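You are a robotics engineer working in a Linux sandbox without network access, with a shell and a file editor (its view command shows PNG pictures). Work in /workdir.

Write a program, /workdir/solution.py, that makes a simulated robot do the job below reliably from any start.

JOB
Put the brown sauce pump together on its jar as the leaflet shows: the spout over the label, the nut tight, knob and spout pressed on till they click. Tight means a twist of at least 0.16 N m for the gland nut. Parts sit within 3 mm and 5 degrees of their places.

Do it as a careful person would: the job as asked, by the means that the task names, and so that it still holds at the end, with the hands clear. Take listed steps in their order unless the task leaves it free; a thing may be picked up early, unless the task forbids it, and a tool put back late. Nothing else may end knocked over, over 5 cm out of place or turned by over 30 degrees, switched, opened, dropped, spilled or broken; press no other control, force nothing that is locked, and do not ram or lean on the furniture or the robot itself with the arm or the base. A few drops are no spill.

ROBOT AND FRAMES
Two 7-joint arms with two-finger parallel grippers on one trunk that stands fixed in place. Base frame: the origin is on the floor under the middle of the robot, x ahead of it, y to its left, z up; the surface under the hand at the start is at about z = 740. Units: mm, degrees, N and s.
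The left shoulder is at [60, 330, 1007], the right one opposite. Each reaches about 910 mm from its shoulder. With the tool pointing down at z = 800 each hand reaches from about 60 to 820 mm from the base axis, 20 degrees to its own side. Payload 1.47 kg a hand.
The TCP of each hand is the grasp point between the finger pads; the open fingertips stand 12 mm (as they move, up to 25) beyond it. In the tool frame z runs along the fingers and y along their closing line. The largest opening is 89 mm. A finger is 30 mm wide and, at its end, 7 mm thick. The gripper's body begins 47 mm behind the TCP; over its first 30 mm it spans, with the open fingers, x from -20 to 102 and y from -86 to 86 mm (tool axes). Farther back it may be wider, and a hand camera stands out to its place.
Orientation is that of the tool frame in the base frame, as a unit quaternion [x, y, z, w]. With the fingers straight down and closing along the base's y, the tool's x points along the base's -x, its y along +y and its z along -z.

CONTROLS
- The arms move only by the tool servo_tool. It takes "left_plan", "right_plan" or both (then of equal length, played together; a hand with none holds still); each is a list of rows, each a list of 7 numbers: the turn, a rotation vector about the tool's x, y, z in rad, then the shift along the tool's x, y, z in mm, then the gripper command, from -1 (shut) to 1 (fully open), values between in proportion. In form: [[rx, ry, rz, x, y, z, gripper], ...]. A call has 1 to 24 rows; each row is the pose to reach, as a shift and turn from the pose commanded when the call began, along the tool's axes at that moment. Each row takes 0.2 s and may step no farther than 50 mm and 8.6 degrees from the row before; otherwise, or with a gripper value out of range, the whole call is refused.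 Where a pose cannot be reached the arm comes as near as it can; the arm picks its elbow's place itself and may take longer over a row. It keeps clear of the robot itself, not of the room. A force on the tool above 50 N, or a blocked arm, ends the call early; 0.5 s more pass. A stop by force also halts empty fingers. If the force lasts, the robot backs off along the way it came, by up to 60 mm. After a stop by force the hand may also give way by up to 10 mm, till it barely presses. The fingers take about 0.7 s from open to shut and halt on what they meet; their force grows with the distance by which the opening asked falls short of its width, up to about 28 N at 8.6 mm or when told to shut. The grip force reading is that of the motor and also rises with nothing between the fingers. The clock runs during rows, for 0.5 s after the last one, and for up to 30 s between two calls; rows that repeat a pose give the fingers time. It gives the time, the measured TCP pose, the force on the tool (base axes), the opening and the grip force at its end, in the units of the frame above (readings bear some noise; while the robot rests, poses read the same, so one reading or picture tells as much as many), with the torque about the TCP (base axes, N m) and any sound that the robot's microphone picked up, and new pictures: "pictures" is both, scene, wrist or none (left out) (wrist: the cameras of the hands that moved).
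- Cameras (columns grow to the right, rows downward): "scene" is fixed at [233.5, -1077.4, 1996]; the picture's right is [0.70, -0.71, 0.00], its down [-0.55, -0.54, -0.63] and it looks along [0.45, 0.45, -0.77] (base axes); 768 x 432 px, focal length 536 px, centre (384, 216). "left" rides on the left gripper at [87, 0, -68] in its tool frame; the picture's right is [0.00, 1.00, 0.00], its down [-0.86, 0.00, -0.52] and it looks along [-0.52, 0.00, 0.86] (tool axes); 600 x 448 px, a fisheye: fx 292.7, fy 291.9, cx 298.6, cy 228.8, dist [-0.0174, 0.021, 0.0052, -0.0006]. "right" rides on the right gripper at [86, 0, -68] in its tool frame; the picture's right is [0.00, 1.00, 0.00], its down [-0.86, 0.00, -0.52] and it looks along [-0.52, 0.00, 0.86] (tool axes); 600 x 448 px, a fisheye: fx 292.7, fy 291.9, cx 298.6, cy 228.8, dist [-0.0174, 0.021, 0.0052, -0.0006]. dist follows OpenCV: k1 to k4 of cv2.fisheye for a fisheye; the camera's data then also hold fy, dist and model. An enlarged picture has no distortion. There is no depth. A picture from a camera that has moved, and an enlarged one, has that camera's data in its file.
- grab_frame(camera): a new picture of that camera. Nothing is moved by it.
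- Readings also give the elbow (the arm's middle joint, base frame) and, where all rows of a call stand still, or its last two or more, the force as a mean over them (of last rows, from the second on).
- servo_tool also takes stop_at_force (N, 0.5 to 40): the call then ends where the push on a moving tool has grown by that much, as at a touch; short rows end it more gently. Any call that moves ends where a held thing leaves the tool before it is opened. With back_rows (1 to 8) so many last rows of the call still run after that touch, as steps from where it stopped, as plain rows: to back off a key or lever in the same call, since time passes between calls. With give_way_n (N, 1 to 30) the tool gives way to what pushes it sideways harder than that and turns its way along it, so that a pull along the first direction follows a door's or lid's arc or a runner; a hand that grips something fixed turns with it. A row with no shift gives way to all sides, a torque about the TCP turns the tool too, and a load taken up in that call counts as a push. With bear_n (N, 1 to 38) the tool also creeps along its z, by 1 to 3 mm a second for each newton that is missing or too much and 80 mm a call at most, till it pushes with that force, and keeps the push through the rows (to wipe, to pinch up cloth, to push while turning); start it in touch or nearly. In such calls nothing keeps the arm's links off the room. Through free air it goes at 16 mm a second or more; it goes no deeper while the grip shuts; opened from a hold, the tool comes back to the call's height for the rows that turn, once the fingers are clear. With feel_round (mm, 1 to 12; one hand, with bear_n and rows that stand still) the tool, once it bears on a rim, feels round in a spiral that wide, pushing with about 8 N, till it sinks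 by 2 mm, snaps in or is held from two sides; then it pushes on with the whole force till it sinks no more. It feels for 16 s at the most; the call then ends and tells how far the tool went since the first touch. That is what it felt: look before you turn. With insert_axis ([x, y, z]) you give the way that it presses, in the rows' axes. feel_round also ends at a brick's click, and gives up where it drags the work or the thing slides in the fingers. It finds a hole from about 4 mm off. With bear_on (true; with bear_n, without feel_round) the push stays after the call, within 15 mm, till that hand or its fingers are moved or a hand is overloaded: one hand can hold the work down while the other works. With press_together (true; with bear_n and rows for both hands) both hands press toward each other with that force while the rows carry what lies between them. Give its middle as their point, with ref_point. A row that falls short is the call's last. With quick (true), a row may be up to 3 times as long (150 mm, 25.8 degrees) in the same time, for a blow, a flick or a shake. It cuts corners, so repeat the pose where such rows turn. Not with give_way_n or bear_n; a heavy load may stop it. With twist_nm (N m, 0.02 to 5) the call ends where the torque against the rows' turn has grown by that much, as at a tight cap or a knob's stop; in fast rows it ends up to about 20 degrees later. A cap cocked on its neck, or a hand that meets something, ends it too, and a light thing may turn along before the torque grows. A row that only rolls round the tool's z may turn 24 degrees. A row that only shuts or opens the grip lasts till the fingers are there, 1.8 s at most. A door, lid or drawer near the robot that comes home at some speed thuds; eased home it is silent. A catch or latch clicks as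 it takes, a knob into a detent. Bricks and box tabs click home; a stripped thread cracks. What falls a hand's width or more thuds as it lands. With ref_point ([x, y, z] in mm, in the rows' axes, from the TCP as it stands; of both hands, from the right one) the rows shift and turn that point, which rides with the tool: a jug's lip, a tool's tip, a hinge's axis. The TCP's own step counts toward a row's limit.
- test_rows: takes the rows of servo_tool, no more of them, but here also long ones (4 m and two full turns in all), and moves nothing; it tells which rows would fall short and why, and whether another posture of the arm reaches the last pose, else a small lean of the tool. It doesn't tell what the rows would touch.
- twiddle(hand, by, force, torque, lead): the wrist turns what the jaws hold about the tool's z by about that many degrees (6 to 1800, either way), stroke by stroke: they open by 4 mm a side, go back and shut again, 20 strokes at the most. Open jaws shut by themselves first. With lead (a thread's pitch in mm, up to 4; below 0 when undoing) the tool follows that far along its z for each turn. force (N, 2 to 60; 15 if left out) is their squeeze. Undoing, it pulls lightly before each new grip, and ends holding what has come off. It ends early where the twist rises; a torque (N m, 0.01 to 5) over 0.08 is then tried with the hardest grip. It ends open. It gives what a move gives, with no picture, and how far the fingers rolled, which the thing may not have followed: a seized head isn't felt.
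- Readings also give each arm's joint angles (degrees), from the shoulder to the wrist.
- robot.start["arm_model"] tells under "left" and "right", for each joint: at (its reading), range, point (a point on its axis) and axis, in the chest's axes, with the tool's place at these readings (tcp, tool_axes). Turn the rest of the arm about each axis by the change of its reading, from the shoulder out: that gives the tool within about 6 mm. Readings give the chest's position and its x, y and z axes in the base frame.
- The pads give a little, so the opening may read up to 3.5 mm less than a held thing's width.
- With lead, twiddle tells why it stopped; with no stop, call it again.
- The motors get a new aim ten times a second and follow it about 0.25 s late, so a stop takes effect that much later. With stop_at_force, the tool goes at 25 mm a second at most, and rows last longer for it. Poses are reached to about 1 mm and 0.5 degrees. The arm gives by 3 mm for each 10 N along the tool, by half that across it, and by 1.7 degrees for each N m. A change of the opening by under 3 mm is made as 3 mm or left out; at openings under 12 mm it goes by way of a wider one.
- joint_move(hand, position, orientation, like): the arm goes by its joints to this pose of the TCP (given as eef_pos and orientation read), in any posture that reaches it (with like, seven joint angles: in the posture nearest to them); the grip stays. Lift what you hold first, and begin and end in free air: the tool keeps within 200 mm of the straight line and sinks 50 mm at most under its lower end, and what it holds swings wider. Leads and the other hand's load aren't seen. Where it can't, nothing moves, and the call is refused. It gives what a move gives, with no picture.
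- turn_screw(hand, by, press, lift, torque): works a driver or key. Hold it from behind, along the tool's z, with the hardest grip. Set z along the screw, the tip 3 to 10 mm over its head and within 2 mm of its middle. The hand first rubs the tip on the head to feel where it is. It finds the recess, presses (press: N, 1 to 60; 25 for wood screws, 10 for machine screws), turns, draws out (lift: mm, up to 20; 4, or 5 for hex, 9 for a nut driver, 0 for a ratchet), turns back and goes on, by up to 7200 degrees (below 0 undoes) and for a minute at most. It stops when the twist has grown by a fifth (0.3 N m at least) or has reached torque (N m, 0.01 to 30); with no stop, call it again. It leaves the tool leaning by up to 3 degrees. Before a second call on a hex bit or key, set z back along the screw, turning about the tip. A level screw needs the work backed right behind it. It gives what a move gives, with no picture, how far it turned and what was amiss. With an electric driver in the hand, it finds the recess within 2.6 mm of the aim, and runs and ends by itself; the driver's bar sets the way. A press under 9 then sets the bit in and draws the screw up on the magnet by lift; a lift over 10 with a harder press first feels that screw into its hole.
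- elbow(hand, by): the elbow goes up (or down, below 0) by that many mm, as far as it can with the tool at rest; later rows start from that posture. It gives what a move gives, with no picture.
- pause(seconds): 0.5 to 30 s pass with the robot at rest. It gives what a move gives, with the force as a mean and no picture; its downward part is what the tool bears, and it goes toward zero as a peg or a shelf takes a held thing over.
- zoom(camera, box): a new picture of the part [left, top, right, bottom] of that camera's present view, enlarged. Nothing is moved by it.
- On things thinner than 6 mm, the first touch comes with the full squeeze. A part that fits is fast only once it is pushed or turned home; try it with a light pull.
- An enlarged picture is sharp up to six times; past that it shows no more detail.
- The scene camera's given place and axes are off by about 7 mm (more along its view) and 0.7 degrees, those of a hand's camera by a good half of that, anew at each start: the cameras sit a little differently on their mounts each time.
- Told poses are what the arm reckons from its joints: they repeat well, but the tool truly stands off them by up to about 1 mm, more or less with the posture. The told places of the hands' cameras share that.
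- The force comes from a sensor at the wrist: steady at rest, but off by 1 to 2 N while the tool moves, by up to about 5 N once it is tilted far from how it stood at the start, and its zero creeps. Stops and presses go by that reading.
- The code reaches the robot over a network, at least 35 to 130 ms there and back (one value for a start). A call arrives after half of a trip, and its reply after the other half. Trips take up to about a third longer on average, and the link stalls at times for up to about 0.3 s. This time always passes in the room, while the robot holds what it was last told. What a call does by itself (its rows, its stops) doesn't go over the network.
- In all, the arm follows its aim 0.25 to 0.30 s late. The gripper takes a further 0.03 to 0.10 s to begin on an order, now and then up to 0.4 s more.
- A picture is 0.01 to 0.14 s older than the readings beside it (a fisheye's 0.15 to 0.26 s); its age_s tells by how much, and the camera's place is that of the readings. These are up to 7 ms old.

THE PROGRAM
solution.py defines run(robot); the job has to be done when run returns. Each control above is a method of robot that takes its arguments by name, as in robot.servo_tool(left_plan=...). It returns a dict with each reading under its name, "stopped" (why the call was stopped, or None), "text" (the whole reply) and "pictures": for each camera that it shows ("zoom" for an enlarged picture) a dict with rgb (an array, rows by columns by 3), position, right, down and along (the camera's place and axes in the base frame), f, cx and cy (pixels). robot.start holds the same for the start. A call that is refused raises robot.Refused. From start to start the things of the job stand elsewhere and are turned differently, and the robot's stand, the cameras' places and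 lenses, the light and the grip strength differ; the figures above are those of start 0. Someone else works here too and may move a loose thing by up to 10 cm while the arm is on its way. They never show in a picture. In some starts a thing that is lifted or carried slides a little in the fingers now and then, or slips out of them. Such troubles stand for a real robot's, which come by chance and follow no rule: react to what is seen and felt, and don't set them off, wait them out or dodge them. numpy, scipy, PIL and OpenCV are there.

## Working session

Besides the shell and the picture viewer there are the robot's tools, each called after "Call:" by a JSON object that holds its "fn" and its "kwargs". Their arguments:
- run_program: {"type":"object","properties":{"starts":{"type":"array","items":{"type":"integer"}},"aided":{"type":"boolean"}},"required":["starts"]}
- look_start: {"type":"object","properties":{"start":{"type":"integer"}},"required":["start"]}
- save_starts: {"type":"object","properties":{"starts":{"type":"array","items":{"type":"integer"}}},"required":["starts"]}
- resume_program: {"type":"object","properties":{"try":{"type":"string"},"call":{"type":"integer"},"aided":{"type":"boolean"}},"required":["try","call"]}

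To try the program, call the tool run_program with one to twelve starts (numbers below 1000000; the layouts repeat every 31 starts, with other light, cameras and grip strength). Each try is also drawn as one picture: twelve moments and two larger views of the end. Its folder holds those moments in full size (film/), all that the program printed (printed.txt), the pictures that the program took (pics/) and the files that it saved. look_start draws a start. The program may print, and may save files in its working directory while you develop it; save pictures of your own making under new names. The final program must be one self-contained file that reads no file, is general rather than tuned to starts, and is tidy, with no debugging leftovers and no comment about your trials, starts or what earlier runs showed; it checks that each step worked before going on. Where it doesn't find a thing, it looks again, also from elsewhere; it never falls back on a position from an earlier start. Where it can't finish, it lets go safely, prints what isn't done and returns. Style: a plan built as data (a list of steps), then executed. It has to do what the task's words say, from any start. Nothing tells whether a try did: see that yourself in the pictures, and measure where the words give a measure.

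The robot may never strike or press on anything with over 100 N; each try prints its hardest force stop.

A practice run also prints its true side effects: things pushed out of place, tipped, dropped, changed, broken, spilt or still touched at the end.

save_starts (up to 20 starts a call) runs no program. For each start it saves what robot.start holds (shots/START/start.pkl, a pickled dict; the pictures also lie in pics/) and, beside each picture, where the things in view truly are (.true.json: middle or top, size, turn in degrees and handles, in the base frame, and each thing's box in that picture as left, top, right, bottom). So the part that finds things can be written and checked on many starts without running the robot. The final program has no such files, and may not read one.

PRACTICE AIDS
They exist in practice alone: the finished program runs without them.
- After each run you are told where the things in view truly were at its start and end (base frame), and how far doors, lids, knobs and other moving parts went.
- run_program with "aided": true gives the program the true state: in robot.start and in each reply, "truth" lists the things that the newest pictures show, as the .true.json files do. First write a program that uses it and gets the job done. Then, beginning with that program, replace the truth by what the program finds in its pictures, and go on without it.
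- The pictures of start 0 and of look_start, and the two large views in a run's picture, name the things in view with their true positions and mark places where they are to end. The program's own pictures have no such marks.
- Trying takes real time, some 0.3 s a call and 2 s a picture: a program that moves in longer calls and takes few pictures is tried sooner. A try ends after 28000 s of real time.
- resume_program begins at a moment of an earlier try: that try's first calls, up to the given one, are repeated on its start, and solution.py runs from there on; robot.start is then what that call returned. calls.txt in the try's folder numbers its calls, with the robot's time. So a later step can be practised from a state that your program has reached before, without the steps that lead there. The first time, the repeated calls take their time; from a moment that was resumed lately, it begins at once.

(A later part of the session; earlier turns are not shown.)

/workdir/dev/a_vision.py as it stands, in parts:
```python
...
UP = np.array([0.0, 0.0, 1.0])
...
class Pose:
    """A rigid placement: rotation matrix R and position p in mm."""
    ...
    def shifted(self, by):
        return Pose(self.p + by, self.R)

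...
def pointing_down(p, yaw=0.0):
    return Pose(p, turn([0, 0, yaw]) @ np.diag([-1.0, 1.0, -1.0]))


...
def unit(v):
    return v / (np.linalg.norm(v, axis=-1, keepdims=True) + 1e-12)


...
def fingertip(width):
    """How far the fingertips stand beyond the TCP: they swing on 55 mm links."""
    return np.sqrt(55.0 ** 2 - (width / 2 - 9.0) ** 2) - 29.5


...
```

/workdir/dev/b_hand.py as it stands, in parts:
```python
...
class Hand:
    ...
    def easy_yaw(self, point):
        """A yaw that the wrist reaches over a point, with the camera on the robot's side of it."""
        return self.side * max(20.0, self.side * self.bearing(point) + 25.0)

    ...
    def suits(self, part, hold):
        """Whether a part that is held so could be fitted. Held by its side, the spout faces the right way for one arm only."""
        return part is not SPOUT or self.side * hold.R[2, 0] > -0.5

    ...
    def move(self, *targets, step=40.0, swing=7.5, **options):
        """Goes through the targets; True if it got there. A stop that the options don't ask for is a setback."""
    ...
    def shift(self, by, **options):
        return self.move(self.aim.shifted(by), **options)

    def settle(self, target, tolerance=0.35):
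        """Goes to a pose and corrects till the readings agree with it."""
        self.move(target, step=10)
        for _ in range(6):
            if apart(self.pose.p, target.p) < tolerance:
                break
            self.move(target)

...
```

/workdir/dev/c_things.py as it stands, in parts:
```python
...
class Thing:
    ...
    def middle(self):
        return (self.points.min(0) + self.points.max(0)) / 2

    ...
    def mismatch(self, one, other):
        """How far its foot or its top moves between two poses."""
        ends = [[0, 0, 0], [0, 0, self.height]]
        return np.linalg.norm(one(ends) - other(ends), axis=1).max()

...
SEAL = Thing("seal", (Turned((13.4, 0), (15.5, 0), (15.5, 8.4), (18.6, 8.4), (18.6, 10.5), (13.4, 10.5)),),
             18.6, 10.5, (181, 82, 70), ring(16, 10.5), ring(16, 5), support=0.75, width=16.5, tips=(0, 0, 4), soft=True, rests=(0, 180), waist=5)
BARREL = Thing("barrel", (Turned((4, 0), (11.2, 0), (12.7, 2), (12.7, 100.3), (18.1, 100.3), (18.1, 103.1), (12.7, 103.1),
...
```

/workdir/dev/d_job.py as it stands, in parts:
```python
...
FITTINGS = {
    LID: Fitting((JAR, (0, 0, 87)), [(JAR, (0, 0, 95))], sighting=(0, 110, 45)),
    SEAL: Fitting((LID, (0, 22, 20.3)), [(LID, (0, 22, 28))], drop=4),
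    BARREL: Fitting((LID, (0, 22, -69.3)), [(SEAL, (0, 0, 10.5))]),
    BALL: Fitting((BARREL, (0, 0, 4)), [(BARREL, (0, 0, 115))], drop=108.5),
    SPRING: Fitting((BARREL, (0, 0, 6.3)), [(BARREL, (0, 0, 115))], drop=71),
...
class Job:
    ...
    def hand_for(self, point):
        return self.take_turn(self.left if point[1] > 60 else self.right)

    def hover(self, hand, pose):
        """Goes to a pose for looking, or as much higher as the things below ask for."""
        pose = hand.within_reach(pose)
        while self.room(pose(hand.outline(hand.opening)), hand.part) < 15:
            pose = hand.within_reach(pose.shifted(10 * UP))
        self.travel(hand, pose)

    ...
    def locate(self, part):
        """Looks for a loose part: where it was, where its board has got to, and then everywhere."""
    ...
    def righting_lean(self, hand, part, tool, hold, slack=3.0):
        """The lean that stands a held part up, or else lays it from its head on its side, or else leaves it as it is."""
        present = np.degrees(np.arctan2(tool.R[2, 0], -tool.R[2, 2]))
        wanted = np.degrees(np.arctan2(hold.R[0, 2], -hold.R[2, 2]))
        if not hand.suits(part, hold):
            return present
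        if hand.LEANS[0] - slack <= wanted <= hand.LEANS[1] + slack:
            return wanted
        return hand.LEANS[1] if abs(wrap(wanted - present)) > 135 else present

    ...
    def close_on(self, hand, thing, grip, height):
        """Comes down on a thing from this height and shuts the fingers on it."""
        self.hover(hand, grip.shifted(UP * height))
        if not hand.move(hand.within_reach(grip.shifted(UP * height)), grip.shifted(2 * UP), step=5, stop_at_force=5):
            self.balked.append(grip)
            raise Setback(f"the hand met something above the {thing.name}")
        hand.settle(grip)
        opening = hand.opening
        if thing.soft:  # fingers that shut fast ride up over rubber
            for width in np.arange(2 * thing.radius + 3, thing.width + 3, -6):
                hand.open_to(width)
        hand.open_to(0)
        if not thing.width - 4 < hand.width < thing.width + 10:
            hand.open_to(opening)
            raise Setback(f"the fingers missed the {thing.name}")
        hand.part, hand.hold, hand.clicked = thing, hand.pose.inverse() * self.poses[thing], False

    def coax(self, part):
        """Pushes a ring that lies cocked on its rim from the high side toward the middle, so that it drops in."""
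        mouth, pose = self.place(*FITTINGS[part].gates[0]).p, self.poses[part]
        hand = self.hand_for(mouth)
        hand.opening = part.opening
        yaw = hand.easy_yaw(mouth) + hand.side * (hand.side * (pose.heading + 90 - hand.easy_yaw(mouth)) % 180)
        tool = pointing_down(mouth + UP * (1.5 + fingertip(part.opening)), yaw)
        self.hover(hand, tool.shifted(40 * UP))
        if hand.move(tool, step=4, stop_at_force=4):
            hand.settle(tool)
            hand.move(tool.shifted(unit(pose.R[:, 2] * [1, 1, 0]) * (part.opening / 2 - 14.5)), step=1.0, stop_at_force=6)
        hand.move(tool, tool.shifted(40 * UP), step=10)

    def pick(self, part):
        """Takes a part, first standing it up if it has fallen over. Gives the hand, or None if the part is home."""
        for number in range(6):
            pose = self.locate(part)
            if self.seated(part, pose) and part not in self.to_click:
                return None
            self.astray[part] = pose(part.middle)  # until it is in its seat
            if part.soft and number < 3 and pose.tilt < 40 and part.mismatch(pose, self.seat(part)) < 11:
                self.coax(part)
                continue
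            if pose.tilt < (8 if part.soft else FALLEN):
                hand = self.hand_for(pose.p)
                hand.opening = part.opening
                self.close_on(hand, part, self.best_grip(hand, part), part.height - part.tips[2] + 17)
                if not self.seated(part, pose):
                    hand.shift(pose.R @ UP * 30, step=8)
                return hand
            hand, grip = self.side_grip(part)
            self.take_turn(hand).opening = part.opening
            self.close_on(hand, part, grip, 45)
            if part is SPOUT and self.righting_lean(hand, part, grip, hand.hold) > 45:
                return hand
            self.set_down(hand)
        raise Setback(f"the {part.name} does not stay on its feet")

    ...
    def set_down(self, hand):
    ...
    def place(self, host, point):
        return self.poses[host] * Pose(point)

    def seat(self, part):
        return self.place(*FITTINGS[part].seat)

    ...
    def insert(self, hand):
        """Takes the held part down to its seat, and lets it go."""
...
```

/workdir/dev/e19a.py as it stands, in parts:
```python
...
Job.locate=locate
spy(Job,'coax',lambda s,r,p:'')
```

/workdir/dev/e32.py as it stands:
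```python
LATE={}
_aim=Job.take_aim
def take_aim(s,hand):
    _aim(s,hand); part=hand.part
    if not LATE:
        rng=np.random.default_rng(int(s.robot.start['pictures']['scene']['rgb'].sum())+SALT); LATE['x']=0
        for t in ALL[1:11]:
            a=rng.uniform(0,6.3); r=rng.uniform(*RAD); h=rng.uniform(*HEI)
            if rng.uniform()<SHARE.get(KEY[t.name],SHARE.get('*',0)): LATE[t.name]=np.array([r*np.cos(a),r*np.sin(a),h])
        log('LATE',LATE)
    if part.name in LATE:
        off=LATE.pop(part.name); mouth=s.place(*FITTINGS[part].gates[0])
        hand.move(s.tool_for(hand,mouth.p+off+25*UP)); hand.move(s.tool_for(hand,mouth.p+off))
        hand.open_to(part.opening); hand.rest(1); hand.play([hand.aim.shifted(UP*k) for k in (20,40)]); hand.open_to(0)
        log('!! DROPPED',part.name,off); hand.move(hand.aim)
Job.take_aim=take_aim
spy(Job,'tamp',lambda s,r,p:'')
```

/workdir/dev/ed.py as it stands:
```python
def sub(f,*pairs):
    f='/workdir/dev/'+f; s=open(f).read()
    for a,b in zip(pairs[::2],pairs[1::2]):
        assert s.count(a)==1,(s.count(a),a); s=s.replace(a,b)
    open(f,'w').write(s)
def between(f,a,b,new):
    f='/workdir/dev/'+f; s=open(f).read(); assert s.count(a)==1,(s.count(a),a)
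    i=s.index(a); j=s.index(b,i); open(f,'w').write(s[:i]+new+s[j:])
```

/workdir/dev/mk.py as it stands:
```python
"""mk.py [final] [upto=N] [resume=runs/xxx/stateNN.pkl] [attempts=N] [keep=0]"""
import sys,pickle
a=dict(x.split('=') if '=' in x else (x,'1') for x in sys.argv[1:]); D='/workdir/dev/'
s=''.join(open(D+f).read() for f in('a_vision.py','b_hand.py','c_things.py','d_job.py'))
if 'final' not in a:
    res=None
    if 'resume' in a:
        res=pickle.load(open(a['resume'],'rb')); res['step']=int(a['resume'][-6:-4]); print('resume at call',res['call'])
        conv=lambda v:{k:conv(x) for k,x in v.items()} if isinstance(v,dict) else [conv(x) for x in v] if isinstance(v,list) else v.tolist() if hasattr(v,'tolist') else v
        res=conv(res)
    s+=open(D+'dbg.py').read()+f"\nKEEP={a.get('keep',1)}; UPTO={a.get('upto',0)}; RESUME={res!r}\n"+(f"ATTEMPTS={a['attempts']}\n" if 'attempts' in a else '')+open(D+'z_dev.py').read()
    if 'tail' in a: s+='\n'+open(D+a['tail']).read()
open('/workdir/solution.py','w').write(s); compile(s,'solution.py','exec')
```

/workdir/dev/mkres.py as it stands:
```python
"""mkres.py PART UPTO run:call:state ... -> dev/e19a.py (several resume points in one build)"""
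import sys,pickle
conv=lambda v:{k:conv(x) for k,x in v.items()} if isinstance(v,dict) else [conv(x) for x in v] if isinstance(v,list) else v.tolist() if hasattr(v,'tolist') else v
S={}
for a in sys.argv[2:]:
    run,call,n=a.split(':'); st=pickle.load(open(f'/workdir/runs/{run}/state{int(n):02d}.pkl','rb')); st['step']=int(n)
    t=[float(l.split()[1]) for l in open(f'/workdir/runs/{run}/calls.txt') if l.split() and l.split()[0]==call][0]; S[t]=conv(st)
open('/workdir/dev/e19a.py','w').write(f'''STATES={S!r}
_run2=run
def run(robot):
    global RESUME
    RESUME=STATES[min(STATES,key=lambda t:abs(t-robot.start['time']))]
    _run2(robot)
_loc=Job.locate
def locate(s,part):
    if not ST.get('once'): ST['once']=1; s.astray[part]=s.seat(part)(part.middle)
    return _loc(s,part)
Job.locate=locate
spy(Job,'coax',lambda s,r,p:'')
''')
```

Call:
{"fn": "resume_program", "kwargs": {"try": "047_start1", "call": 186, "aided": true}}

```text
start 1: the program ran to its end; ended at 457 s after 97 calls; force stops 0; side effects: none; picture: runs/049_start1/film.png
truly, at the start (base frame, mm): brown sauce jar middle [544.0, 160.0, 787.0], turned 84.0 degrees; sauce pump lid middle [609.0, 362.0, 774.0], turned -114.0 degrees; barrel seal middle [487.0, -17.0, 765.0], turned -81.0 degrees; pump barrel middle [442.0, 483.0, 797.0], turned 52.0 degrees; valve ball middle [473.0, 389.0, 774.0], turned -114.0 degrees; pump spring middle [605.0, -124.0, 790.0], turned -81.0 degrees; pump plunger middle [694.0, -110.0, 795.0], turned -81.0 degrees; rod guide middle [498.0, -86.0, 768.0], turned -81.0 degrees; gland nut middle [564.0, -24.0, 780.0], turned -81.0 degrees; plunger knob middle [514.0, -152.0, 774.0], turned -81.0 degrees; pump spout middle [651.0, -5.0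, 784.0], turned -81.0 degrees; blue peg board middle [597.0, -70.0, 761.0], turned -81.0 degrees
truly, at the end (base frame, mm): brown sauce jar middle [375.0, 105.0, 787.0], turned -90.0 degrees; sauce pump lid middle [376.0, 105.0, 841.0], turned -90.0 degrees; pump barrel middle [442.0, 483.0, 797.0], turned 52.0 degrees; valve ball middle [473.0, 389.0, 774.0], turned -114.0 degrees; pump spring middle [605.0, -124.0, 790.0], turned -81.0 degrees; pump plunger middle [694.0, -110.0, 795.0], turned -81.0 degrees; rod guide middle [498.0, -86.0, 768.0], turned -81.0 degrees; gland nut middle [564.0, -24.0, 780.0], turned -81.0 degrees; plunger knob middle [514.0, -152.0, 774.0], turned -81.0 degrees; pump spout middle [651.0, -5.0, 784.0], turned -81.0 degrees; blue drying board middle [576.0, 399.0, 754.0], turned -114.0 degrees
put the seal in the neck: the fingers missed the seal
put the seal in the neck: the seal is not to be seen
Not done: put the seal in the neck
```

Call:
{"fn": "resume_program", "kwargs": {"try": "046_start100", "call": 268, "aided": true}}

```text
start 100: the program ran to its end; ended at 531 s after 57 calls; force stops 0; side effects: none; picture: runs/050_start100/film.png
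truly, at the start (base frame, mm): brown sauce jar middle [678.0, 175.0, 787.0], turned 158.0 degrees; sauce pump lid middle [705.0, 380.0, 774.0], turned -90.0 degrees; barrel seal middle [528.0, -26.0, 765.0], turned -91.0 degrees; pump barrel middle [534.0, 564.0, 797.0], turned 41.0 degrees; valve ball middle [570.0, 350.0, 774.0], turned -90.0 degrees; pump spring middle [626.0, -153.0, 790.0], turned -91.0 degrees; pump plunger middle [716.0, -155.0, 795.0], turned -91.0 degrees; rod guide middle [527.0, -96.0, 768.0], turned -91.0 degrees; gland nut middle [603.0, -48.0, 780.0], turned -91.0 degrees; plunger knob middle [531.0, -164.0, 774.0], turned -91.0 degrees; pump spout middle [691.0, -44.0, 784.0], turned -91.0 degrees; blue peg board middle [627.0, -98.0, 761.0], turned -91.0 degrees
truly, at the end (base frame, mm): brown sauce jar middle [376.0, 35.0, 787.0], turned -91.0 degrees; sauce pump lid middle [375.0, 34.0, 841.0], turned -91.0 degrees; barrel seal middle [397.0, 34.0, 852.0], turned 5.0 degrees; pump barrel middle [534.0, 564.0, 797.0], turned 41.0 degrees; valve ball middle [570.0, 350.0, 774.0], turned -90.0 degrees; pump spring middle [636.0, -149.0, 790.0], turned -93.0 degrees; pump plunger middle [726.0, -154.0, 795.0], turned -93.0 degrees; rod guide middle [539.0, -89.0, 768.0], turned -93.0 degrees; gland nut middle [617.0, -43.0, 780.0], turned -93.0 degrees; plunger knob middle [541.0, -157.0, 774.0], turned -93.0 degrees; pump spout middle [706.0, -43.0, 784.0], turned -93.0 degrees; blue peg board middle [639.0, -94.0, 761.0], turned -93.0 degrees; blue drying board middle [660.0, 400.0, 754.0], turned -90.0 degrees
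The pump is put together.
```

Call:
{"fn": "resume_program", "kwargs": {"try": "047_start2", "call": 182, "aided": true}}

```text
start 2: the program ran to its end; ended at 454 s after 102 calls; force stops 0; side effects: none; picture: runs/051_start2/film.png
truly, at the start (base frame, mm): brown sauce jar middle [648.0, 131.0, 787.0], turned 171.0 degrees; sauce pump lid middle [674.0, 333.0, 774.0], turned -91.0 degrees; barrel seal middle [521.0, -121.0, 765.0], turned -87.0 degrees; pump barrel middle [502.0, 480.0, 797.0], turned 62.0 degrees; valve ball middle [538.0, 306.0, 774.0], turned -91.0 degrees; pump spring middle [628.0, -241.0, 790.0], turned -87.0 degrees; pump plunger middle [718.0, -236.0, 795.0], turned -87.0 degrees; rod guide middle [525.0, -191.0, 768.0], turned -87.0 degrees; gland nut middle [597.0, -137.0, 780.0], turned -87.0 degrees; plunger knob middle [534.0, -259.0, 774.0], turned -87.0 degrees; pump spout middle [685.0, -127.0, 784.0], turned -87.0 degrees; blue peg board middle [625.0, -186.0, 761.0], turned -87.0 degrees; blue drying board middle [629.0, 354.0, 754.0], turned -91.0 degrees
truly, at the end (base frame, mm): brown sauce jar middle [395.0, 36.0, 787.0], turned -90.0 degrees; sauce pump lid middle [396.0, 36.0, 841.0], turned -90.0 degrees; barrel seal middle [408.0, 24.0, 753.0], turned -7.0 degrees; pump barrel middle [502.0, 480.0, 797.0], turned 62.0 degrees; valve ball middle [538.0, 306.0, 774.0], turned -91.0 degrees; pump spring middle [628.0, -241.0, 790.0], turned -87.0 degrees; pump plunger middle [718.0, -236.0, 795.0], turned -87.0 degrees; rod guide middle [525.0, -191.0, 768.0], turned -87.0 degrees; gland nut middle [597.0, -137.0, 780.0], turned -87.0 degrees; plunger knob middle [534.0, -259.0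, 774.0], turned -87.0 degrees; pump spout middle [685.0, -127.0, 784.0], turned -87.0 degrees; blue drying board middle [629.0, 354.0, 754.0], turned -91.0 degrees; blue peg board middle [625.0, -186.0, 761.0], turned -87.0 degrees
put the seal in the neck: the fingers missed the seal
put the seal in the neck: the seal is not to be seen
Not done: put the seal in the neck
```

```bash
cd /workdir && for r in 048_start7 049_start1 050_start100 051_start2; do echo "## $r"; grep -h "examine\|coax\|touch\|side_grip\|open_to\|SETBACK\|close_on" runs/$r/log.txt | cut -c1-170 | head -16; done
```

```text
## 048_start7
[393 #23]    examine v4 seal at [397.  46. 853.] -> OK [396.9  43.4 856.3] tilt 23 sup 0.98 n 702 TRUE [397.0, 44.0, 857.0] tilt 24 11s
[417 #28]    coax 
[456 #53]    examine v8 seal at [397.  44. 856.] -> OK [397.2  44.4 856.3] tilt 23 sup 0.91 n 705 TRUE [397.0, 45.0, 856.0] tilt 24 12s
[485 #64]    coax 
[526 #89]    examine v12 seal at [397.  44. 856.] -> OK [397.5  45.7 856.3] tilt 14 sup 0.87 n 754 TRUE [398.0, 46.0, 856.0] tilt 16 12s
[553 #97]    coax 
[592 #122]    examine v16 seal at [397.  46. 856.] -> OK [398.8  47.4 851.5] tilt 0 sup 1.00 n 735 TRUE [399.0, 48.0, 852.0] tilt 0 12s
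## 049_start1
[325 #23]    examine v4 seal at [397. 106. 853.] -> OK [395.6 103.4 862.3] tilt 87 sup 0.72 n 991 TRUE [396.0, 103.0, 862.0] tilt 87 11s
[325 #23]    side_grip left yaw 232 hold [11.  -0.  21.3] lean -21 -> 66
[347 #27]    open_to 40 -> w 39.9 sq 0.0 p [394.  101.  886.2] F [-0.3  0.5  0. ]
[348 #28]    open_to 34 -> w 34.3 sq 0.8 p [394.1 101.  886.5] F [-0.5  0.6  1.2]
[349 #29]    open_to 28 -> w 28.0 sq 0.1 p [394.1 101.  886.6] F [-0.1  0.6  0.1]
[350 #30]    open_to 22 -> w 22.0 sq 0.0 p [394.1 101.  886.6] F [-0.4  0.6  0.1]
[351 #31]    open_to 0 -> w 0.0 sq 21.4 p [394.1 101.  886.6] F [-0.2  0.5  0.1]
[352 #32]    open_to 53 -> w 53.2 sq 0.0 p [394.1 101.  886.6] F [0.  0.6 0.2]
[352 #32] !! SETBACK the fingers missed the seal
[393 #59]    examine v8 seal at [395. 104. 862.] -> none [397.4 105.5 850.9] tilt 1 sup 0.54 n 753 TRUE ? 11s
[450 #91] !! SETBACK the seal is not to be seen
## 050_start100
[459 #25]    examine v4 seal at [398.  35. 853.] -> OK [398.8  36.2 855.5] tilt 15 sup 0.97 n 776 TRUE [399.0, 36.0, 856.0] tilt 15 10s
[482 #30]    coax 
[519 #54]    examine v8 seal at [399.  36. 856.] -> OK [396.7  34.3 853.3] tilt 0 sup 0.84 n 781 TRUE [397.0, 34.0, 852.0] tilt 0 12s
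## 051_start2
[316 #24]    examine v4 seal at [417.  35. 853.] -> OK [419.7  38.8 860.7] tilt 65 sup 0.64 n 863 TRUE [420.0, 40.0, 861.0] tilt 67 10s
[316 #24]    side_grip left yaw 55 hold [-7.   0.  21.8] lean 0 -> 65
[338 #30]    open_to 40 -> w 40.3 sq 0.1 p [415.7  33.  882.5] F [-0.1 -0.1  0. ]
[339 #31]    open_to 34 -> w 34.6 sq 0.1 p [415.7  33.3 882.8] F [-0.4 -0.1  0.3]
[340 #32]    open_to 28 -> w 27.7 sq 0.0 p [415.7  33.4 882.7] F [ 0.  -0.4  0.2]
[341 #33]    open_to 22 -> w 21.6 sq 0.0 p [415.7  33.4 882.7] F [-0.3 -0.2  0.1]
[342 #34]    open_to 0 -> w 0.0 sq 22.7 p [415.7  33.4 882.7] F [-0.2 -0.2  0. ]
[343 #35]    open_to 53 -> w 53.3 sq 0.1 p [415.7  33.4 882.7] F [ 0.  -0.2  0.2]
[343 #35] !! SETBACK the fingers missed the seal
[379 #61]    examine v8 seal at [419.  39. 861.] -> none [417.5  35.2 851. ] tilt 1 sup 0.55 n 765 TRUE [408.0, 24.0, 753.0] tilt 180 11s
[447 #96] !! SETBACK the seal is not to be seen
```

```bash
cd /workdir && grep -h "close_on.* seal " runs/04[2-7]*/log.txt | awk '{for(i=1;i<=NF;i++) if($i=="w") print $(i+1)}' | sort -n | tr '\n' ' '; python3 - <<'E'
import sys; sys.path.insert(0,'/workdir/dev')
from ed import *
between('d_job.py',"    def coax(self, part):","    def pick(self, part):",'''    def uncock(self, part):
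        """Sees to a ring that has stuck askew on its rim. Squeezed across, it would drop through.

        If it leans little, a finger pushes its high side toward the middle. Otherwise it is taken out by its faces.
        """
        mouth, pose = self.place(*FITTINGS[part].gates[0]).p, self.poses[part]
        hand = self.hand_for(mouth)
        hand.opening = part.opening
        yaw = hand.easy_yaw(mouth) + hand.side * (hand.side * (pose.heading + 90 - hand.easy_yaw(mouth)) % 180)
        if pose.tilt > 40:
            self.close_on(hand, part, pointing_down([*pose(part.middle)[:2], mouth[2] + 2 + fingertip(0)], yaw), 40)
            hand.shift(30 * UP, step=5)
            return self.set_down(hand)
        tool = pointing_down(mouth + UP * (1.5 + fingertip(part.opening)), yaw)
        self.hover(hand, tool.shifted(40 * UP))
        if hand.move(tool, step=4, stop_at_force=4):
            hand.settle(tool)
            hand.shift(unit(pose.R[:, 2] * [1, 1, 0]) * (part.opening / 2 - part.radius + 4), step=1.0, stop_at_force=6)
        hand.move(Pose([*mouth[:2], hand.aim.p[2]], tool.R), tool.shifted(40 * UP), step=10)

''')
sub('d_job.py',"""            if part.soft and number < 3 and pose.tilt < 40 and part.mismatch(pose, self.seat(part)) < 11:
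                self.coax(part)""","""            if part.soft and 5 < pose.tilt < 140 and np.linalg.norm(self.astray[part] - self.seat(part)(part.middle)) < 14:
                self.uncock(part)""",
"        for number in range(6):\n            pose = self.locate(part)","        for _ in range(8):\n            pose = self.locate(part)",
"        if not hand.suits(part, hold):\n            return present","        if not hand.suits(part, hold) or abs(hold.R[1, 2]) > 0.6:\n            return present",
"np.arange(2 * thing.radius + 3, thing.width + 3, -6)","np.arange(2 * thing.radius + 3, thing.radius, -6)",
"thing.width - 4 < hand.width < thing.width + 10","thing.width - 4 < hand.width < thing.width + (15 if thing.soft else 10)")
sub('c_things.py',"width=16.5, tips=(0, 0, 4), soft=True, rests=(0, 180)","width=10.5, tips=(0, 0, 4), soft=True, rests=(0, 70, 180)")
E
sed -i "s/spy(Job,'coax'/spy(Job,'uncock'/" dev/mkres.py
python3 dev/mkres.py x 047_start7:229:4 047_start7:202:4 047_start1:186:4 047_start2:182:4 047_start6:190:4 046_start100:268:4 042_start77:187:4 && python3 dev/mk.py keep=0 upto=5 attempts=2 tail=e19a.py
```

```text
16.3 16.3 16.3 16.3 16.4 16.4 16.4 16.4 16.4 16.4 16.5 16.5 16.5 16.5 16.5 16.5 16.6 16.6 16.6 16.6 16.7 16.7 16.7 16.7 16.7 16.7 16.8 16.8 16.8 16.8 16.8 16.8 16.8 16.8 16.8 16.8 16.8 16.8 16.8 16.8 16.8 16.9 17.2 17.2 17.3 17.3 17.3 
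```

Call:
{"fn": "resume_program", "kwargs": {"try": "047_start1", "call": 186, "aided": true}}

```text
start 1: the program ran to its end; ended at 496 s after 111 calls; force stops 0; side effects: none; picture: runs/052_start1/film.png
truly, at the start (base frame, mm): brown sauce jar middle [544.0, 160.0, 787.0], turned 84.0 degrees; sauce pump lid middle [609.0, 362.0, 774.0], turned -114.0 degrees; barrel seal middle [487.0, -17.0, 765.0], turned -81.0 degrees; pump barrel middle [442.0, 483.0, 797.0], turned 52.0 degrees; valve ball middle [473.0, 389.0, 774.0], turned -114.0 degrees; pump spring middle [605.0, -124.0, 790.0], turned -81.0 degrees; pump plunger middle [694.0, -110.0, 795.0], turned -81.0 degrees; rod guide middle [498.0, -86.0, 768.0], turned -81.0 degrees; gland nut middle [564.0, -24.0, 780.0], turned -81.0 degrees; plunger knob middle [514.0, -152.0, 774.0], turned -81.0 degrees; pump spout middle [651.0, -5.0, 784.0], turned -81.0 degrees; blue peg board middle [597.0, -70.0, 761.0], turned -81.0 degrees
truly, at the end (base frame, mm): brown sauce jar middle [375.0, 105.0, 787.0], turned -90.0 degrees; sauce pump lid middle [375.0, 105.0, 841.0], turned -90.0 degrees; barrel seal middle [397.0, 104.0, 852.0], turned 52.0 degrees; pump barrel middle [442.0, 483.0, 797.0], turned 52.0 degrees; valve ball middle [473.0, 389.0, 774.0], turned -114.0 degrees; pump spring middle [605.0, -124.0, 790.0], turned -81.0 degrees; pump plunger middle [694.0, -110.0, 795.0], turned -81.0 degrees; rod guide middle [498.0, -86.0, 768.0], turned -81.0 degrees; gland nut middle [564.0, -24.0, 780.0], turned -81.0 degrees; plunger knob middle [514.0, -152.0, 774.0], turned -81.0 degrees; pump spout middle [651.0, -5.0, 784.0], turned -81.0 degrees;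 blue peg board middle [597.0, -70.0, 761.0], turned -81.0 degrees; blue drying board middle [576.0, 399.0, 754.0], turned -114.0 degrees
The pump is put together.
```

Call:
{"fn": "resume_program", "kwargs": {"try": "047_start7", "call": 202, "aided": true}}

```text
start 7: the program ran to its end; ended at 534 s after 122 calls; force stops 0; side effects: none; picture: runs/053_start7/film.png
truly, at the start (base frame, mm): brown sauce jar middle [678.0, 175.0, 787.0], turned 158.0 degrees; sauce pump lid middle [705.0, 380.0, 774.0], turned -90.0 degrees; barrel seal middle [528.0, -26.0, 765.0], turned -91.0 degrees; pump barrel middle [534.0, 564.0, 797.0], turned 41.0 degrees; valve ball middle [570.0, 350.0, 774.0], turned -90.0 degrees; pump spring middle [626.0, -153.0, 790.0], turned -91.0 degrees; pump plunger middle [716.0, -155.0, 795.0], turned -91.0 degrees; rod guide middle [527.0, -96.0, 768.0], turned -91.0 degrees; gland nut middle [603.0, -48.0, 780.0], turned -91.0 degrees; plunger knob middle [531.0, -164.0, 774.0], turned -91.0 degrees; pump spout middle [691.0, -44.0, 784.0], turned -91.0 degrees; blue drying board middle [660.0, 400.0, 754.0], turned -90.0 degrees; blue peg board middle [627.0, -98.0, 761.0], turned -91.0 degrees
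truly, at the end (base frame, mm): brown sauce jar middle [375.0, 45.0, 787.0], turned -90.0 degrees; sauce pump lid middle [374.0, 45.0, 841.0], turned -90.0 degrees; barrel seal middle [396.0, 45.0, 852.0], turned 19.0 degrees; pump barrel middle [534.0, 564.0, 797.0], turned 41.0 degrees; valve ball middle [570.0, 350.0, 774.0], turned -90.0 degrees; pump spring middle [626.0, -153.0, 790.0], turned -91.0 degrees; pump plunger middle [716.0, -155.0, 795.0], turned -91.0 degrees; rod guide middle [527.0, -96.0, 768.0], turned -91.0 degrees; gland nut middle [603.0, -48.0, 780.0], turned -91.0 degrees; plunger knob middle [531.0, -164.0, 774.0], turned -91.0 degrees; pump spout middle [691.0, -44.0, 784.0], turned -91.0 degrees; blue peg board middle [627.0, -98.0, 761.0], turned -91.0 degrees; blue drying board middle [660.0, 400.0, 754.0], turned -90.0 degrees
The pump is put together.
```

```bash
cd /workdir && for r in 052_start1 053_start7; do echo "## $r"; grep -h "examine\|uncock\|touch\|side_grip\|SETBACK\|close_on\|let_go" runs/$r/log.txt | cut -c1-170 | head -16; done; python3 - <<'E'
import sys; sys.path.insert(0,'/workdir/dev')
from ed import *
sub('d_job.py',"thing.width + (15 if thing.soft else 10)","thing.width + 10")
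E
sed -i "s/spy(Job,'tamp'/spy(Job,'uncock'/" dev/e32.py; (cat dev/e32.py; echo "SALT=2; RAD=(0.5,4); HEI=(-1,8); SHARE={'seal':1}") > dev/e19a.py; python3 dev/mk.py keep=0 upto=5 attempts=3 tail=e19a.py; cat dev/e21.py; cat dev/sm.py
```

```text
## 052_start1
[326 #23]    examine v4 seal at [397. 106. 853.] -> OK [395.7 103.2 862.8] tilt 87 sup 0.73 n 994 TRUE [396.0, 103.0, 862.0] tilt 87 15s
[351 #31]    close_on left seal w 10.8 yaw 142 lean 0 reach 304 err [-0.1  0.   0. ] F [ 0.2 -0.2  0.4] J [ 33.  -6.   1. 138.   0.  47.  -4.]
[369 #37]      . touch [339.9, 279.9, 777.8] F [-0.1, 0.1, -0.3] 
[369 #37]    let_go foot [345.2 280.  758.2] F [-0.1  0.1 -0.3]
[371 #39]    uncock 
[439 #75]    examine v8 seal at [362. 279. 745.] -> OK [362.  279.5 745.2] tilt 0 sup 0.95 n 783 TRUE [362.0, 279.0, 745.0] tilt 0 12s
[439 #75]    examine v9 seal at [340. 279. 759.] -> OK [361.7 279.3 745.8] tilt 0 sup 0.98 n 806 TRUE [362.0, 279.0, 745.0] tilt 0 24s
[467 #86]    close_on left seal w 16.8 yaw 20 lean 0 reach 415 err [-0.1  0.   0.1] F [ 0.1  0.  -0.1] J [  30.   -5.  -22.  163.   -5.   22. -147.]
[491 #103]    let_go foot [397.  105.  852.1] F [ 0.1 -0.2 -0.2]
## 053_start7
[347 #24]    examine v4 seal at [397.  45. 853.] -> OK [396.1  41.8 859.1] tilt 49 sup 0.93 n 823 TRUE [396.0, 42.0, 859.0] tilt 49 15s
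[380 #38]    close_on right seal w 11.2 yaw -192 lean 0 reach 208 err [1.1 1.1 3.4] F [0.3 0.5 5.7] J [ 52.  11.  -4. 117.   1.  51.  58.]
[398 #44]      . touch [340.0, -190.2, 781.9] F [0.2, -0.7, 0.1] 
[398 #44]    let_go foot [ 344.3 -193.7  751.7] F [ 0.2 -0.7  0.1]
[401 #46]    uncock 
[472 #82]    examine v8 seal at [ 358. -200.  745.] -> OK [ 357.7 -200.4  745.2] tilt 0 sup 0.96 n 779 TRUE [358.0, -200.0, 745.0] tilt 0 14s
[472 #82]    examine v9 seal at [ 341. -191.  755.] -> OK [ 357.6 -200.4  745. ] tilt 0 sup 0.99 n 809 TRUE [358.0, -200.0, 745.0] tilt 0 28s
[504 #96]    close_on right seal w 16.8 yaw -20 lean 0 reach 396 err [0.4 0.1 0.5] F [-1.5 -1.   4.5] J [  84.   -4.  -62.  159.   -8.   23. -131.]
[528 #114]    let_go foot [395.9  45.  852.4] F [ 0.3  0.3 -0.5]

# knock parts over on purpose before they are picked
_pk=Job.pick; FL={}
def _pick(s,part):
    if not FL:
        rng=np.random.default_rng(int(s.robot.start['pictures']['scene']['rgb'].sum())+SALT); FL['x']=0
        for t in ALL[1:11]:
            if rng.uniform()<FLIP.get(KEY[t.name],0): FL[t.name]=rng.uniform()
    if part.name in FL:
        u=FL.pop(part.name); pose=s.locate(part); s.astray[part]=pose.p
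        if part in (SEAL,GUIDE,NUT,KNOB):
            s.poses[part]=pose*Pose([0,0,2*part.waist],turn([0,180,0])); keep=s.poses[part]
            fl=s.floor; hand,grip=s.side_grip(part); s.take_turn(hand).opening=part.opening; s.close_on(hand,part,grip,45)
            hand.shift(30*UP); tool=s.free_spot(hand); hand.hold=hand.hold*(keep.inverse()*pose)
        else:
            hand=s.hand_for(pose.p); hand.opening=part.opening
            s.close_on(hand,part,s.best_grip(hand,part),part.height-part.tips[2]+17); hand.shift(30*UP)
            rl=s.righting_lean; s.righting_lean=lambda *a:75; tool=s.free_spot(hand); del s.righting_lean
        tool.p[2]=TABLE+hand.hang(tool); s.free_spot=lambda h:tool
        try: s.set_down(hand)
        finally: del s.free_spot
        log('!! FLIPPED',part.name)
    return _pk(s,part)
Job.pick=_pick
"""short summary of the logs of a run number"""
import sys,glob,re
for d in sorted(glob.glob(f'/workdir/runs/{sys.argv[1]}_start{sys.argv[2] if len(sys.argv)>2 else "*"}'),key=lambda d:int(d.split('start')[1])):
    print('#####',d.split('/')[-1]); step=''; touches=0; o=[]; seen=set()
    for l in (x for x in open(d+"/log.txt") if x[0]=="[" or "Error" in x and not print(x)):
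        t,l=(l.rstrip().split("] ",1)+[""])[:2]; t+=']'; s=re.sub(r'\s+',' ',l.strip())
        if s.startswith('=='): step=s[3:]; touches=0
        elif s.startswith('. touch'):
            touches+=1
            if len(s.split(']')[-1])>3: print(t,step,'|',s[:170])
        elif ' see_held ' in s:
            m=re.search(r'(v\d+) see_held (\w+) sup (\S+).*TRUE.*tilt (\d+)',s)
            if m and m[1] not in seen and (float(m[3])<0.7 or int(m[4])>2): print(t,step,'| held',m[1],m[3],'tilt',m[4])
            if m: seen.add(m[1])
        elif s.startswith('enter'): o+=[f"{step.split()[2] if step.split()[1]=='the' else step}:{touches}"]*(touches>0); touches=0
        elif s.startswith(('!!','Traceback','END')) or 'Error' in s: print(t,s[:170]) if 'slipped out' not in s else 0
        elif s.startswith(('examine','side_grip','lies_in_barrel')): print(t,'  ',s[:170])
        elif s.startswith('WORLD'):
            n=s.split()[1]
            if n not in step and not(n=='jar' and 'jar' in step): print(t,step,'|',s[:150])
        elif s.startswith('. ') and not re.search(r"heard: (thud|snap)[a-z, ]*'\]|twiddle|torque grew|joint_move",s): print(t,step,'|',re.sub(r'servo_tool|Tz \S+','',s)[:200])
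    print('   touches',' '.join(o))
```

Call:
{"fn": "run_program", "kwargs": {"starts": [2,4,6,8,9,10,11,12], "aided": true}}

```text
start 2: the program ran to its end; ended at 466 s after 282 calls; force stops 0; side effects: none; picture: runs/054_start2/film.png
truly, at the start (base frame, mm): brown sauce jar middle [648.0, 131.0, 787.0], turned 171.0 degrees; sauce pump lid middle [674.0, 333.0, 774.0], turned -91.0 degrees; barrel seal middle [521.0, -121.0, 765.0], turned -87.0 degrees; pump barrel middle [502.0, 480.0, 797.0], turned 62.0 degrees; valve ball middle [538.0, 306.0, 774.0], turned -91.0 degrees; pump spring middle [628.0, -241.0, 790.0], turned -87.0 degrees; pump plunger middle [718.0, -236.0, 795.0], turned -87.0 degrees; rod guide middle [525.0, -191.0, 768.0], turned -87.0 degrees; gland nut middle [597.0, -137.0, 780.0], turned -87.0 degrees; plunger knob middle [534.0, -259.0, 774.0], turned -87.0 degrees; pump spout middle [685.0, -127.0, 784.0], turned -87.0 degrees; blue peg board middle [625.0, -186.0, 761.0], turned -87.0 degrees; blue drying board middle [629.0, 354.0, 754.0], turned -91.0 degrees
truly, at the end (base frame, mm): brown sauce jar middle [394.0, 36.0, 787.0], turned -90.0 degrees; sauce pump lid middle [394.0, 37.0, 841.0], turned -90.0 degrees; barrel seal middle [415.0, 36.0, 852.0], turned -162.0 degrees; pump barrel middle [502.0, 480.0, 797.0], turned 62.0 degrees; valve ball middle [538.0, 306.0, 774.0], turned -91.0 degrees; rod guide middle [525.0, -191.0, 768.0], turned -87.0 degrees; gland nut middle [597.0, -137.0, 780.0], turned -87.0 degrees; plunger knob middle [534.0, -259.0, 774.0], turned -87.0 degrees; pump spout middle [685.0, -127.0, 784.0], turned -87.0 degrees; blue peg board middle [625.0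, -186.0, 761.0], turned -87.0 degrees; blue drying board middle [629.0, 354.0, 754.0], turned -91.0 degrees
put the seal in the neck: the seal has slipped out of the fingers
The pump is put together.

start 4: the program ran to its end; ended at 464 s after 270 calls; force stops 0; side effects: none; picture: runs/054_start4/film.png
truly, at the start (base frame, mm): brown sauce jar middle [682.0, -28.0, 787.0], turned 95.0 degrees; sauce pump lid middle [705.0, 230.0, 774.0], turned -90.0 degrees; barrel seal middle [520.0, -154.0, 765.0], turned -88.0 degrees; pump barrel middle [376.0, 303.0, 797.0], turned 0.0 degrees; valve ball middle [570.0, 200.0, 774.0], turned -90.0 degrees; pump spring middle [625.0, -275.0, 790.0], turned -88.0 degrees; pump plunger middle [715.0, -271.0, 795.0], turned -88.0 degrees; rod guide middle [523.0, -224.0, 768.0], turned -88.0 degrees; gland nut middle [596.0, -171.0, 780.0], turned -88.0 degrees; plunger knob middle [531.0, -291.0, 774.0], turned -88.0 degrees; pump spout middle [684.0, -162.0, 784.0], turned -88.0 degrees; blue peg board middle [623.0, -220.0, 761.0], turned -88.0 degrees; blue drying board middle [660.0, 250.0, 754.0], turned -90.0 degrees
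truly, at the end (base frame, mm): brown sauce jar middle [394.0, 36.0, 787.0], turned -90.0 degrees; sauce pump lid middle [394.0, 34.0, 841.0], turned -90.0 degrees; barrel seal middle [417.0, 35.0, 852.0], turned -90.0 degrees; pump barrel middle [376.0, 303.0, 797.0], turned 0.0 degrees; valve ball middle [570.0, 200.0, 774.0], turned -90.0 degrees; pump spring middle [625.0, -275.0, 790.0], turned -88.0 degrees; pump plunger middle [715.0, -271.0, 795.0], turned -88.0 degrees; rod guide middle [523.0, -224.0, 768.0], turned -88.0 degrees; gland nut middle [596.0, -171.0, 780.0], turned -88.0 degrees; plunger knob middle [531.0, -291.0, 774.0], turned -88.0 degrees; pump spout middle [684.0, -162.0, 784.0], turned -88.0 degrees; blue peg board middle [623.0, -220.0, 761.0], turned -88.0 degrees; blue drying board middle [660.0, 250.0, 754.0], turned -90.0 degrees
put the seal in the neck: the seal has slipped out of the fingers
The pump is put together.

start 6: the program ran to its end; ended at 786 s after 436 calls; force stops 0; side effects: none; picture: runs/054_start6/film.png
truly, at the start (base frame, mm): brown sauce jar middle [554.0, 128.0, 787.0], turned 5.0 degrees; sauce pump lid middle [622.0, 316.0, 774.0], turned -97.0 degrees; barrel seal middle [486.0, -43.0, 765.0], turned -90.0 degrees; pump barrel middle [382.0, 401.0, 797.0], turned 178.0 degrees; valve ball middle [484.0, 302.0, 774.0], turned -97.0 degrees; pump spring middle [586.0, -168.0, 790.0], turned -90.0 degrees; pump plunger middle [676.0, -169.0, 795.0], turned -90.0 degrees; rod guide middle [486.0, -113.0, 768.0], turned -90.0 degrees; gland nut middle [561.0, -63.0, 780.0], turned -90.0 degrees; plunger knob middle [491.0, -181.0, 774.0], turned -90.0 degrees; pump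 spout middle [650.0, -59.0, 784.0], turned -90.0 degrees; blue peg board middle [586.0, -113.0, 761.0], turned -90.0 degrees; blue drying board middle [579.0, 341.0, 754.0], turned -97.0 degrees
truly, at the end (base frame, mm): brown sauce jar middle [386.0, 84.0, 787.0], turned -90.0 degrees; sauce pump lid middle [387.0, 86.0, 841.0], turned -90.0 degrees; barrel seal middle [341.0, 255.0, 745.0], turned 159.0 degrees; pump barrel middle [229.0, 707.0, 756.0], turned -39.0 degrees; valve ball middle [484.0, 302.0, 774.0], turned -97.0 degrees; pump spring middle [586.0, -168.0, 790.0], turned -90.0 degrees; pump plunger middle [676.0, -169.0, 795.0], turned -90.0 degrees; rod guide middle [486.0, -113.0, 768.0], turned -90.0 degrees; gland nut middle [561.0, -63.0, 780.0], turned -90.0 degrees; plunger knob middle [491.0, -181.0, 774.0], turned -90.0 degrees; pump spout middle [650.0, -59.0, 784.0], turned -90.0 degrees; blue drying board middle [579.0, 341.0, 754.0], turned -97.0 degrees
put the seal in the neck: the seal has slipped out of the fingers
put the seal in the neck: the seal has slipped out of the fingers
put the seal in the neck: the seal has slipped out of the fingers
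Not done: put the seal in the neck

start 8: the program ran to its end; ended at 267 s after 169 calls; force stops 0; side effects: none; picture: runs/054_start8/film.png
truly, at the start (base frame, mm): brown sauce jar middle [590.0, 61.0, 787.0], turned -50.0 degrees; sauce pump lid middle [655.0, 330.0, 774.0], turned -90.0 degrees; barrel seal middle [458.0, -134.0, 765.0], turned -78.0 degrees; pump barrel middle [397.0, 284.0, 797.0], turned -147.0 degrees; valve ball middle [520.0, 300.0, 774.0], turned -90.0 degrees; pump spring middle [581.0, -236.0, 790.0], turned -78.0 degrees; pump plunger middle [669.0, -218.0, 795.0], turned -78.0 degrees; rod guide middle [472.0, -202.0, 768.0], turned -78.0 degrees; gland nut middle [535.0, -138.0, 780.0], turned -78.0 degrees; plunger knob middle [490.0, -268.0, 774.0], turned -78.0 degrees; pump spout middle [621.0, -116.0, 784.0], turned -78.0 degrees; blue peg board middle [570.0, -182.0, 761.0], turned -78.0 degrees; blue drying board middle [610.0, 350.0, 754.0], turned -90.0 degrees
truly, at the end (base frame, mm): brown sauce jar middle [394.0, 36.0, 787.0], turned -90.0 degrees; sauce pump lid middle [395.0, 35.0, 841.0], turned -90.0 degrees; barrel seal middle [417.0, 35.0, 852.0], turned -79.0 degrees; pump barrel middle [397.0, 284.0, 797.0], turned -147.0 degrees; valve ball middle [520.0, 300.0, 774.0], turned -90.0 degrees; pump spring middle [581.0, -236.0, 790.0], turned -78.0 degrees; pump plunger middle [669.0, -218.0, 795.0], turned -78.0 degrees; rod guide middle [472.0, -202.0, 768.0], turned -78.0 degrees; gland nut middle [535.0, -138.0, 780.0], turned -78.0 degrees; plunger knob middle [490.0, -268.0, 774.0], turned -78.0 degrees; pump spout middle [621.0, -115.0, 784.0], turned -78.0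 degrees; blue peg board middle [570.0, -182.0, 761.0], turned -78.0 degrees; blue drying board middle [610.0, 350.0, 754.0], turned -90.0 degrees
put the seal in the neck: the seal has slipped out of the fingers
The pump is put together.

start 9: the program ran to its end; ended at 294 s after 176 calls; force stops 0; side effects: none; picture: runs/054_start9/film.png
truly, at the start (base frame, mm): brown sauce jar middle [714.0, 0.0, 787.0], turned -177.0 degrees; sauce pump lid middle [755.0, 230.0, 774.0], turned -90.0 degrees; barrel seal middle [567.0, -189.0, 765.0], turned -91.0 degrees; pump barrel middle [551.0, 347.0, 797.0], turned -118.0 degrees; valve ball middle [620.0, 200.0, 774.0], turned -90.0 degrees; pump spring middle [665.0, -316.0, 790.0], turned -91.0 degrees; pump plunger middle [755.0, -317.0, 795.0], turned -91.0 degrees; rod guide middle [566.0, -259.0, 768.0], turned -91.0 degrees; gland nut middle [642.0, -210.0, 780.0], turned -91.0 degrees; plunger knob middle [570.0, -327.0, 774.0], turned -91.0 degrees; pump spout middle [731.0, -207.0, 784.0], turned -91.0 degrees; blue drying board middle [710.0, 250.0, 754.0], turned -90.0 degrees
truly, at the end (base frame, mm): brown sauce jar middle [395.0, 35.0, 787.0], turned -90.0 degrees; sauce pump lid middle [395.0, 35.0, 841.0], turned -90.0 degrees; barrel seal middle [418.0, 35.0, 852.0], turned -87.0 degrees; pump barrel middle [551.0, 347.0, 797.0], turned -118.0 degrees; valve ball middle [620.0, 200.0, 774.0], turned -90.0 degrees; pump spring middle [665.0, -316.0, 790.0], turned -91.0 degrees; pump plunger middle [755.0, -317.0, 795.0], turned -91.0 degrees; rod guide middle [566.0, -259.0, 768.0], turned -91.0 degrees; gland nut middle [642.0, -210.0, 780.0], turned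 -91.0 degrees; plunger knob middle [570.0, -327.0, 774.0], turned -91.0 degrees; pump spout middle [731.0, -207.0, 784.0], turned -91.0 degrees; blue peg board middle [666.0, -261.0, 761.0], turned -91.0 degrees; blue drying board middle [710.0, 250.0, 754.0], turned -90.0 degrees
put the seal in the neck: the seal has slipped out of the fingers
The pump is put together.

start 10: the program ran to its end; ended at 466 s after 275 calls; force stops 0; side effects: none; picture: runs/054_start10/film.png
truly, at the start (base frame, mm): brown sauce jar middle [710.0, 105.0, 787.0], turned 32.0 degrees; sauce pump lid middle [755.0, 330.0, 774.0], turned -90.0 degrees; barrel seal middle [597.0, -64.0, 765.0], turned -103.0 degrees; pump barrel middle [435.0, 282.0, 797.0], turned 167.0 degrees; valve ball middle [620.0, 300.0, 774.0], turned -90.0 degrees; pump spring middle [667.0, -208.0, 790.0], turned -103.0 degrees; pump plunger middle [754.0, -229.0, 795.0], turned -103.0 degrees; rod guide middle [581.0, -132.0, 768.0], turned -103.0 degrees; gland nut middle [666.0, -100.0, 780.0], turned -103.0 degrees; plunger knob middle [571.0, -200.0, 774.0], turned -103.0 degrees; pump spout middle [753.0, -115.0, 784.0], turned -103.0 degrees
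truly, at the end (base frame, mm): brown sauce jar middle [394.0, 36.0, 787.0], turned -90.0 degrees; sauce pump lid middle [395.0, 36.0, 841.0], turned -90.0 degrees; barrel seal middle [417.0, 37.0, 852.0], turned -178.0 degrees; pump barrel middle [435.0, 282.0, 797.0], turned 167.0 degrees; valve ball middle [620.0, 300.0, 774.0], turned -90.0 degrees; pump spring middle [667.0, -208.0, 790.0], turned -103.0 degrees; pump plunger middle [754.0, -229.0, 795.0], turned -103.0 degrees; rod guide middle [581.0, -132.0, 768.0], turned -103.0 degrees; gland nut middle [666.0, -100.0, 780.0], turned -103.0 degrees; plunger knob middle [571.0, -200.0, 774.0], turned -103.0 degrees; pump spout middle [753.0, -115.0, 784.0], turned -103.0 degrees; blue peg board middle [679.0, -155.0, 761.0], turned -103.0 degrees; blue drying board middle [710.0, 350.0, 754.0], turned -90.0 degrees
put the seal in the neck: the seal has slipped out of the fingers
The pump is put together.

start 11: the program ran to its end; ended at 631 s after 338 calls; force stops 0; side effects: none; picture: runs/054_start11/film.png
truly, at the start (base frame, mm): brown sauce jar middle [645.0, 53.0, 787.0], turned -1.0 degrees; sauce pump lid middle [651.0, 274.0, 774.0], turned -90.0 degrees; barrel seal middle [475.0, -132.0, 765.0], turned -84.0 degrees; pump barrel middle [394.0, 366.0, 797.0], turned 112.0 degrees; valve ball middle [516.0, 245.0, 774.0], turned -90.0 degrees; pump spring middle [587.0, -246.0, 790.0], turned -84.0 degrees; pump plunger middle [677.0, -237.0, 795.0], turned -84.0 degrees; rod guide middle [482.0, -202.0, 768.0], turned -84.0 degrees; gland nut middle [552.0, -144.0, 780.0], turned -84.0 degrees; plunger knob middle [494.0, -269.0, 774.0], turned -84.0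 degrees; pump spout middle [639.0, -130.0, 784.0], turned -84.0 degrees; blue peg board middle [582.0, -191.0, 761.0], turned -84.0 degrees; blue drying board middle [607.0, 294.0, 754.0], turned -90.0 degrees
truly, at the end (base frame, mm): brown sauce jar middle [395.0, 34.0, 787.0], turned -90.0 degrees; sauce pump lid middle [394.0, 33.0, 841.0], turned -90.0 degrees; barrel seal middle [417.0, 34.0, 852.0], turned -158.0 degrees; pump barrel middle [394.0, 366.0, 797.0], turned 112.0 degrees; valve ball middle [516.0, 245.0, 774.0], turned -90.0 degrees; pump spring middle [587.0, -246.0, 790.0], turned -84.0 degrees; pump plunger middle [677.0, -237.0, 795.0], turned -84.0 degrees; rod guide middle [482.0, -202.0, 768.0], turned -84.0 degrees; gland nut middle [552.0, -144.0, 780.0], turned -84.0 degrees; plunger knob middle [494.0, -269.0, 774.0], turned -84.0 degrees; pump spout middle [639.0, -130.0, 784.0], turned -84.0 degrees; blue peg board middle [582.0, -191.0, 761.0], turned -84.0 degrees; blue drying board middle [607.0, 294.0, 754.0], turned -90.0 degrees
put the seal in the neck: the seal has slipped out of the fingers
The pump is put together.

start 12: the program ran to its end; ended at 446 s after 251 calls; force stops 0; side effects: none; picture: runs/054_start12/film.png
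truly, at the start (base frame, mm): brown sauce jar middle [647.0, 128.0, 787.0], turned 58.0 degrees; sauce pump lid middle [705.0, 380.0, 774.0], turned -90.0 degrees; barrel seal middle [517.0, -41.0, 765.0], turned -92.0 degrees; pump barrel middle [503.0, 364.0, 797.0], turned -16.0 degrees; valve ball middle [570.0, 350.0, 774.0], turned -90.0 degrees; pump spring middle [612.0, -170.0, 790.0], turned -92.0 degrees; pump plunger middle [702.0, -174.0, 795.0], turned -92.0 degrees; rod guide middle [514.0, -111.0, 768.0], turned -92.0 degrees; gland nut middle [591.0, -64.0, 780.0], turned -92.0 degrees; plunger knob middle [517.0, -180.0, 774.0], turned -92.0 degrees; pump spout middle [680.0, -63.0, 784.0], turned -92.0 degrees; blue drying board middle [660.0, 400.0, 754.0], turned -90.0 degrees; blue peg board middle [614.0, -115.0, 761.0], turned -92.0 degrees
truly, at the end (base frame, mm): brown sauce jar middle [383.0, 46.0, 787.0], turned -90.0 degrees; sauce pump lid middle [383.0, 47.0, 841.0], turned -90.0 degrees; barrel seal middle [405.0, 47.0, 852.0], turned -10.0 degrees; pump barrel middle [503.0, 364.0, 797.0], turned -16.0 degrees; valve ball middle [570.0, 350.0, 774.0], turned -90.0 degrees; pump spring middle [612.0, -170.0, 790.0], turned -92.0 degrees; pump plunger middle [702.0, -174.0, 795.0], turned -92.0 degrees; rod guide middle [514.0, -111.0, 768.0], turned -92.0 degrees; gland nut middle [591.0, -64.0, 780.0], turned -92.0 degrees; plunger knob middle [517.0, -180.0, 774.0], turned -92.0 degrees; pump spout middle [680.0, -63.0, 784.0], turned -92.0 degrees; blue peg board middle [614.0, -115.0, 761.0], turned -92.0 degrees; blue drying board middle [660.0, 400.0, 754.0], turned -90.0 degrees
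put the seal in the neck: the seal has slipped out of the fingers
The pump is put together.
```

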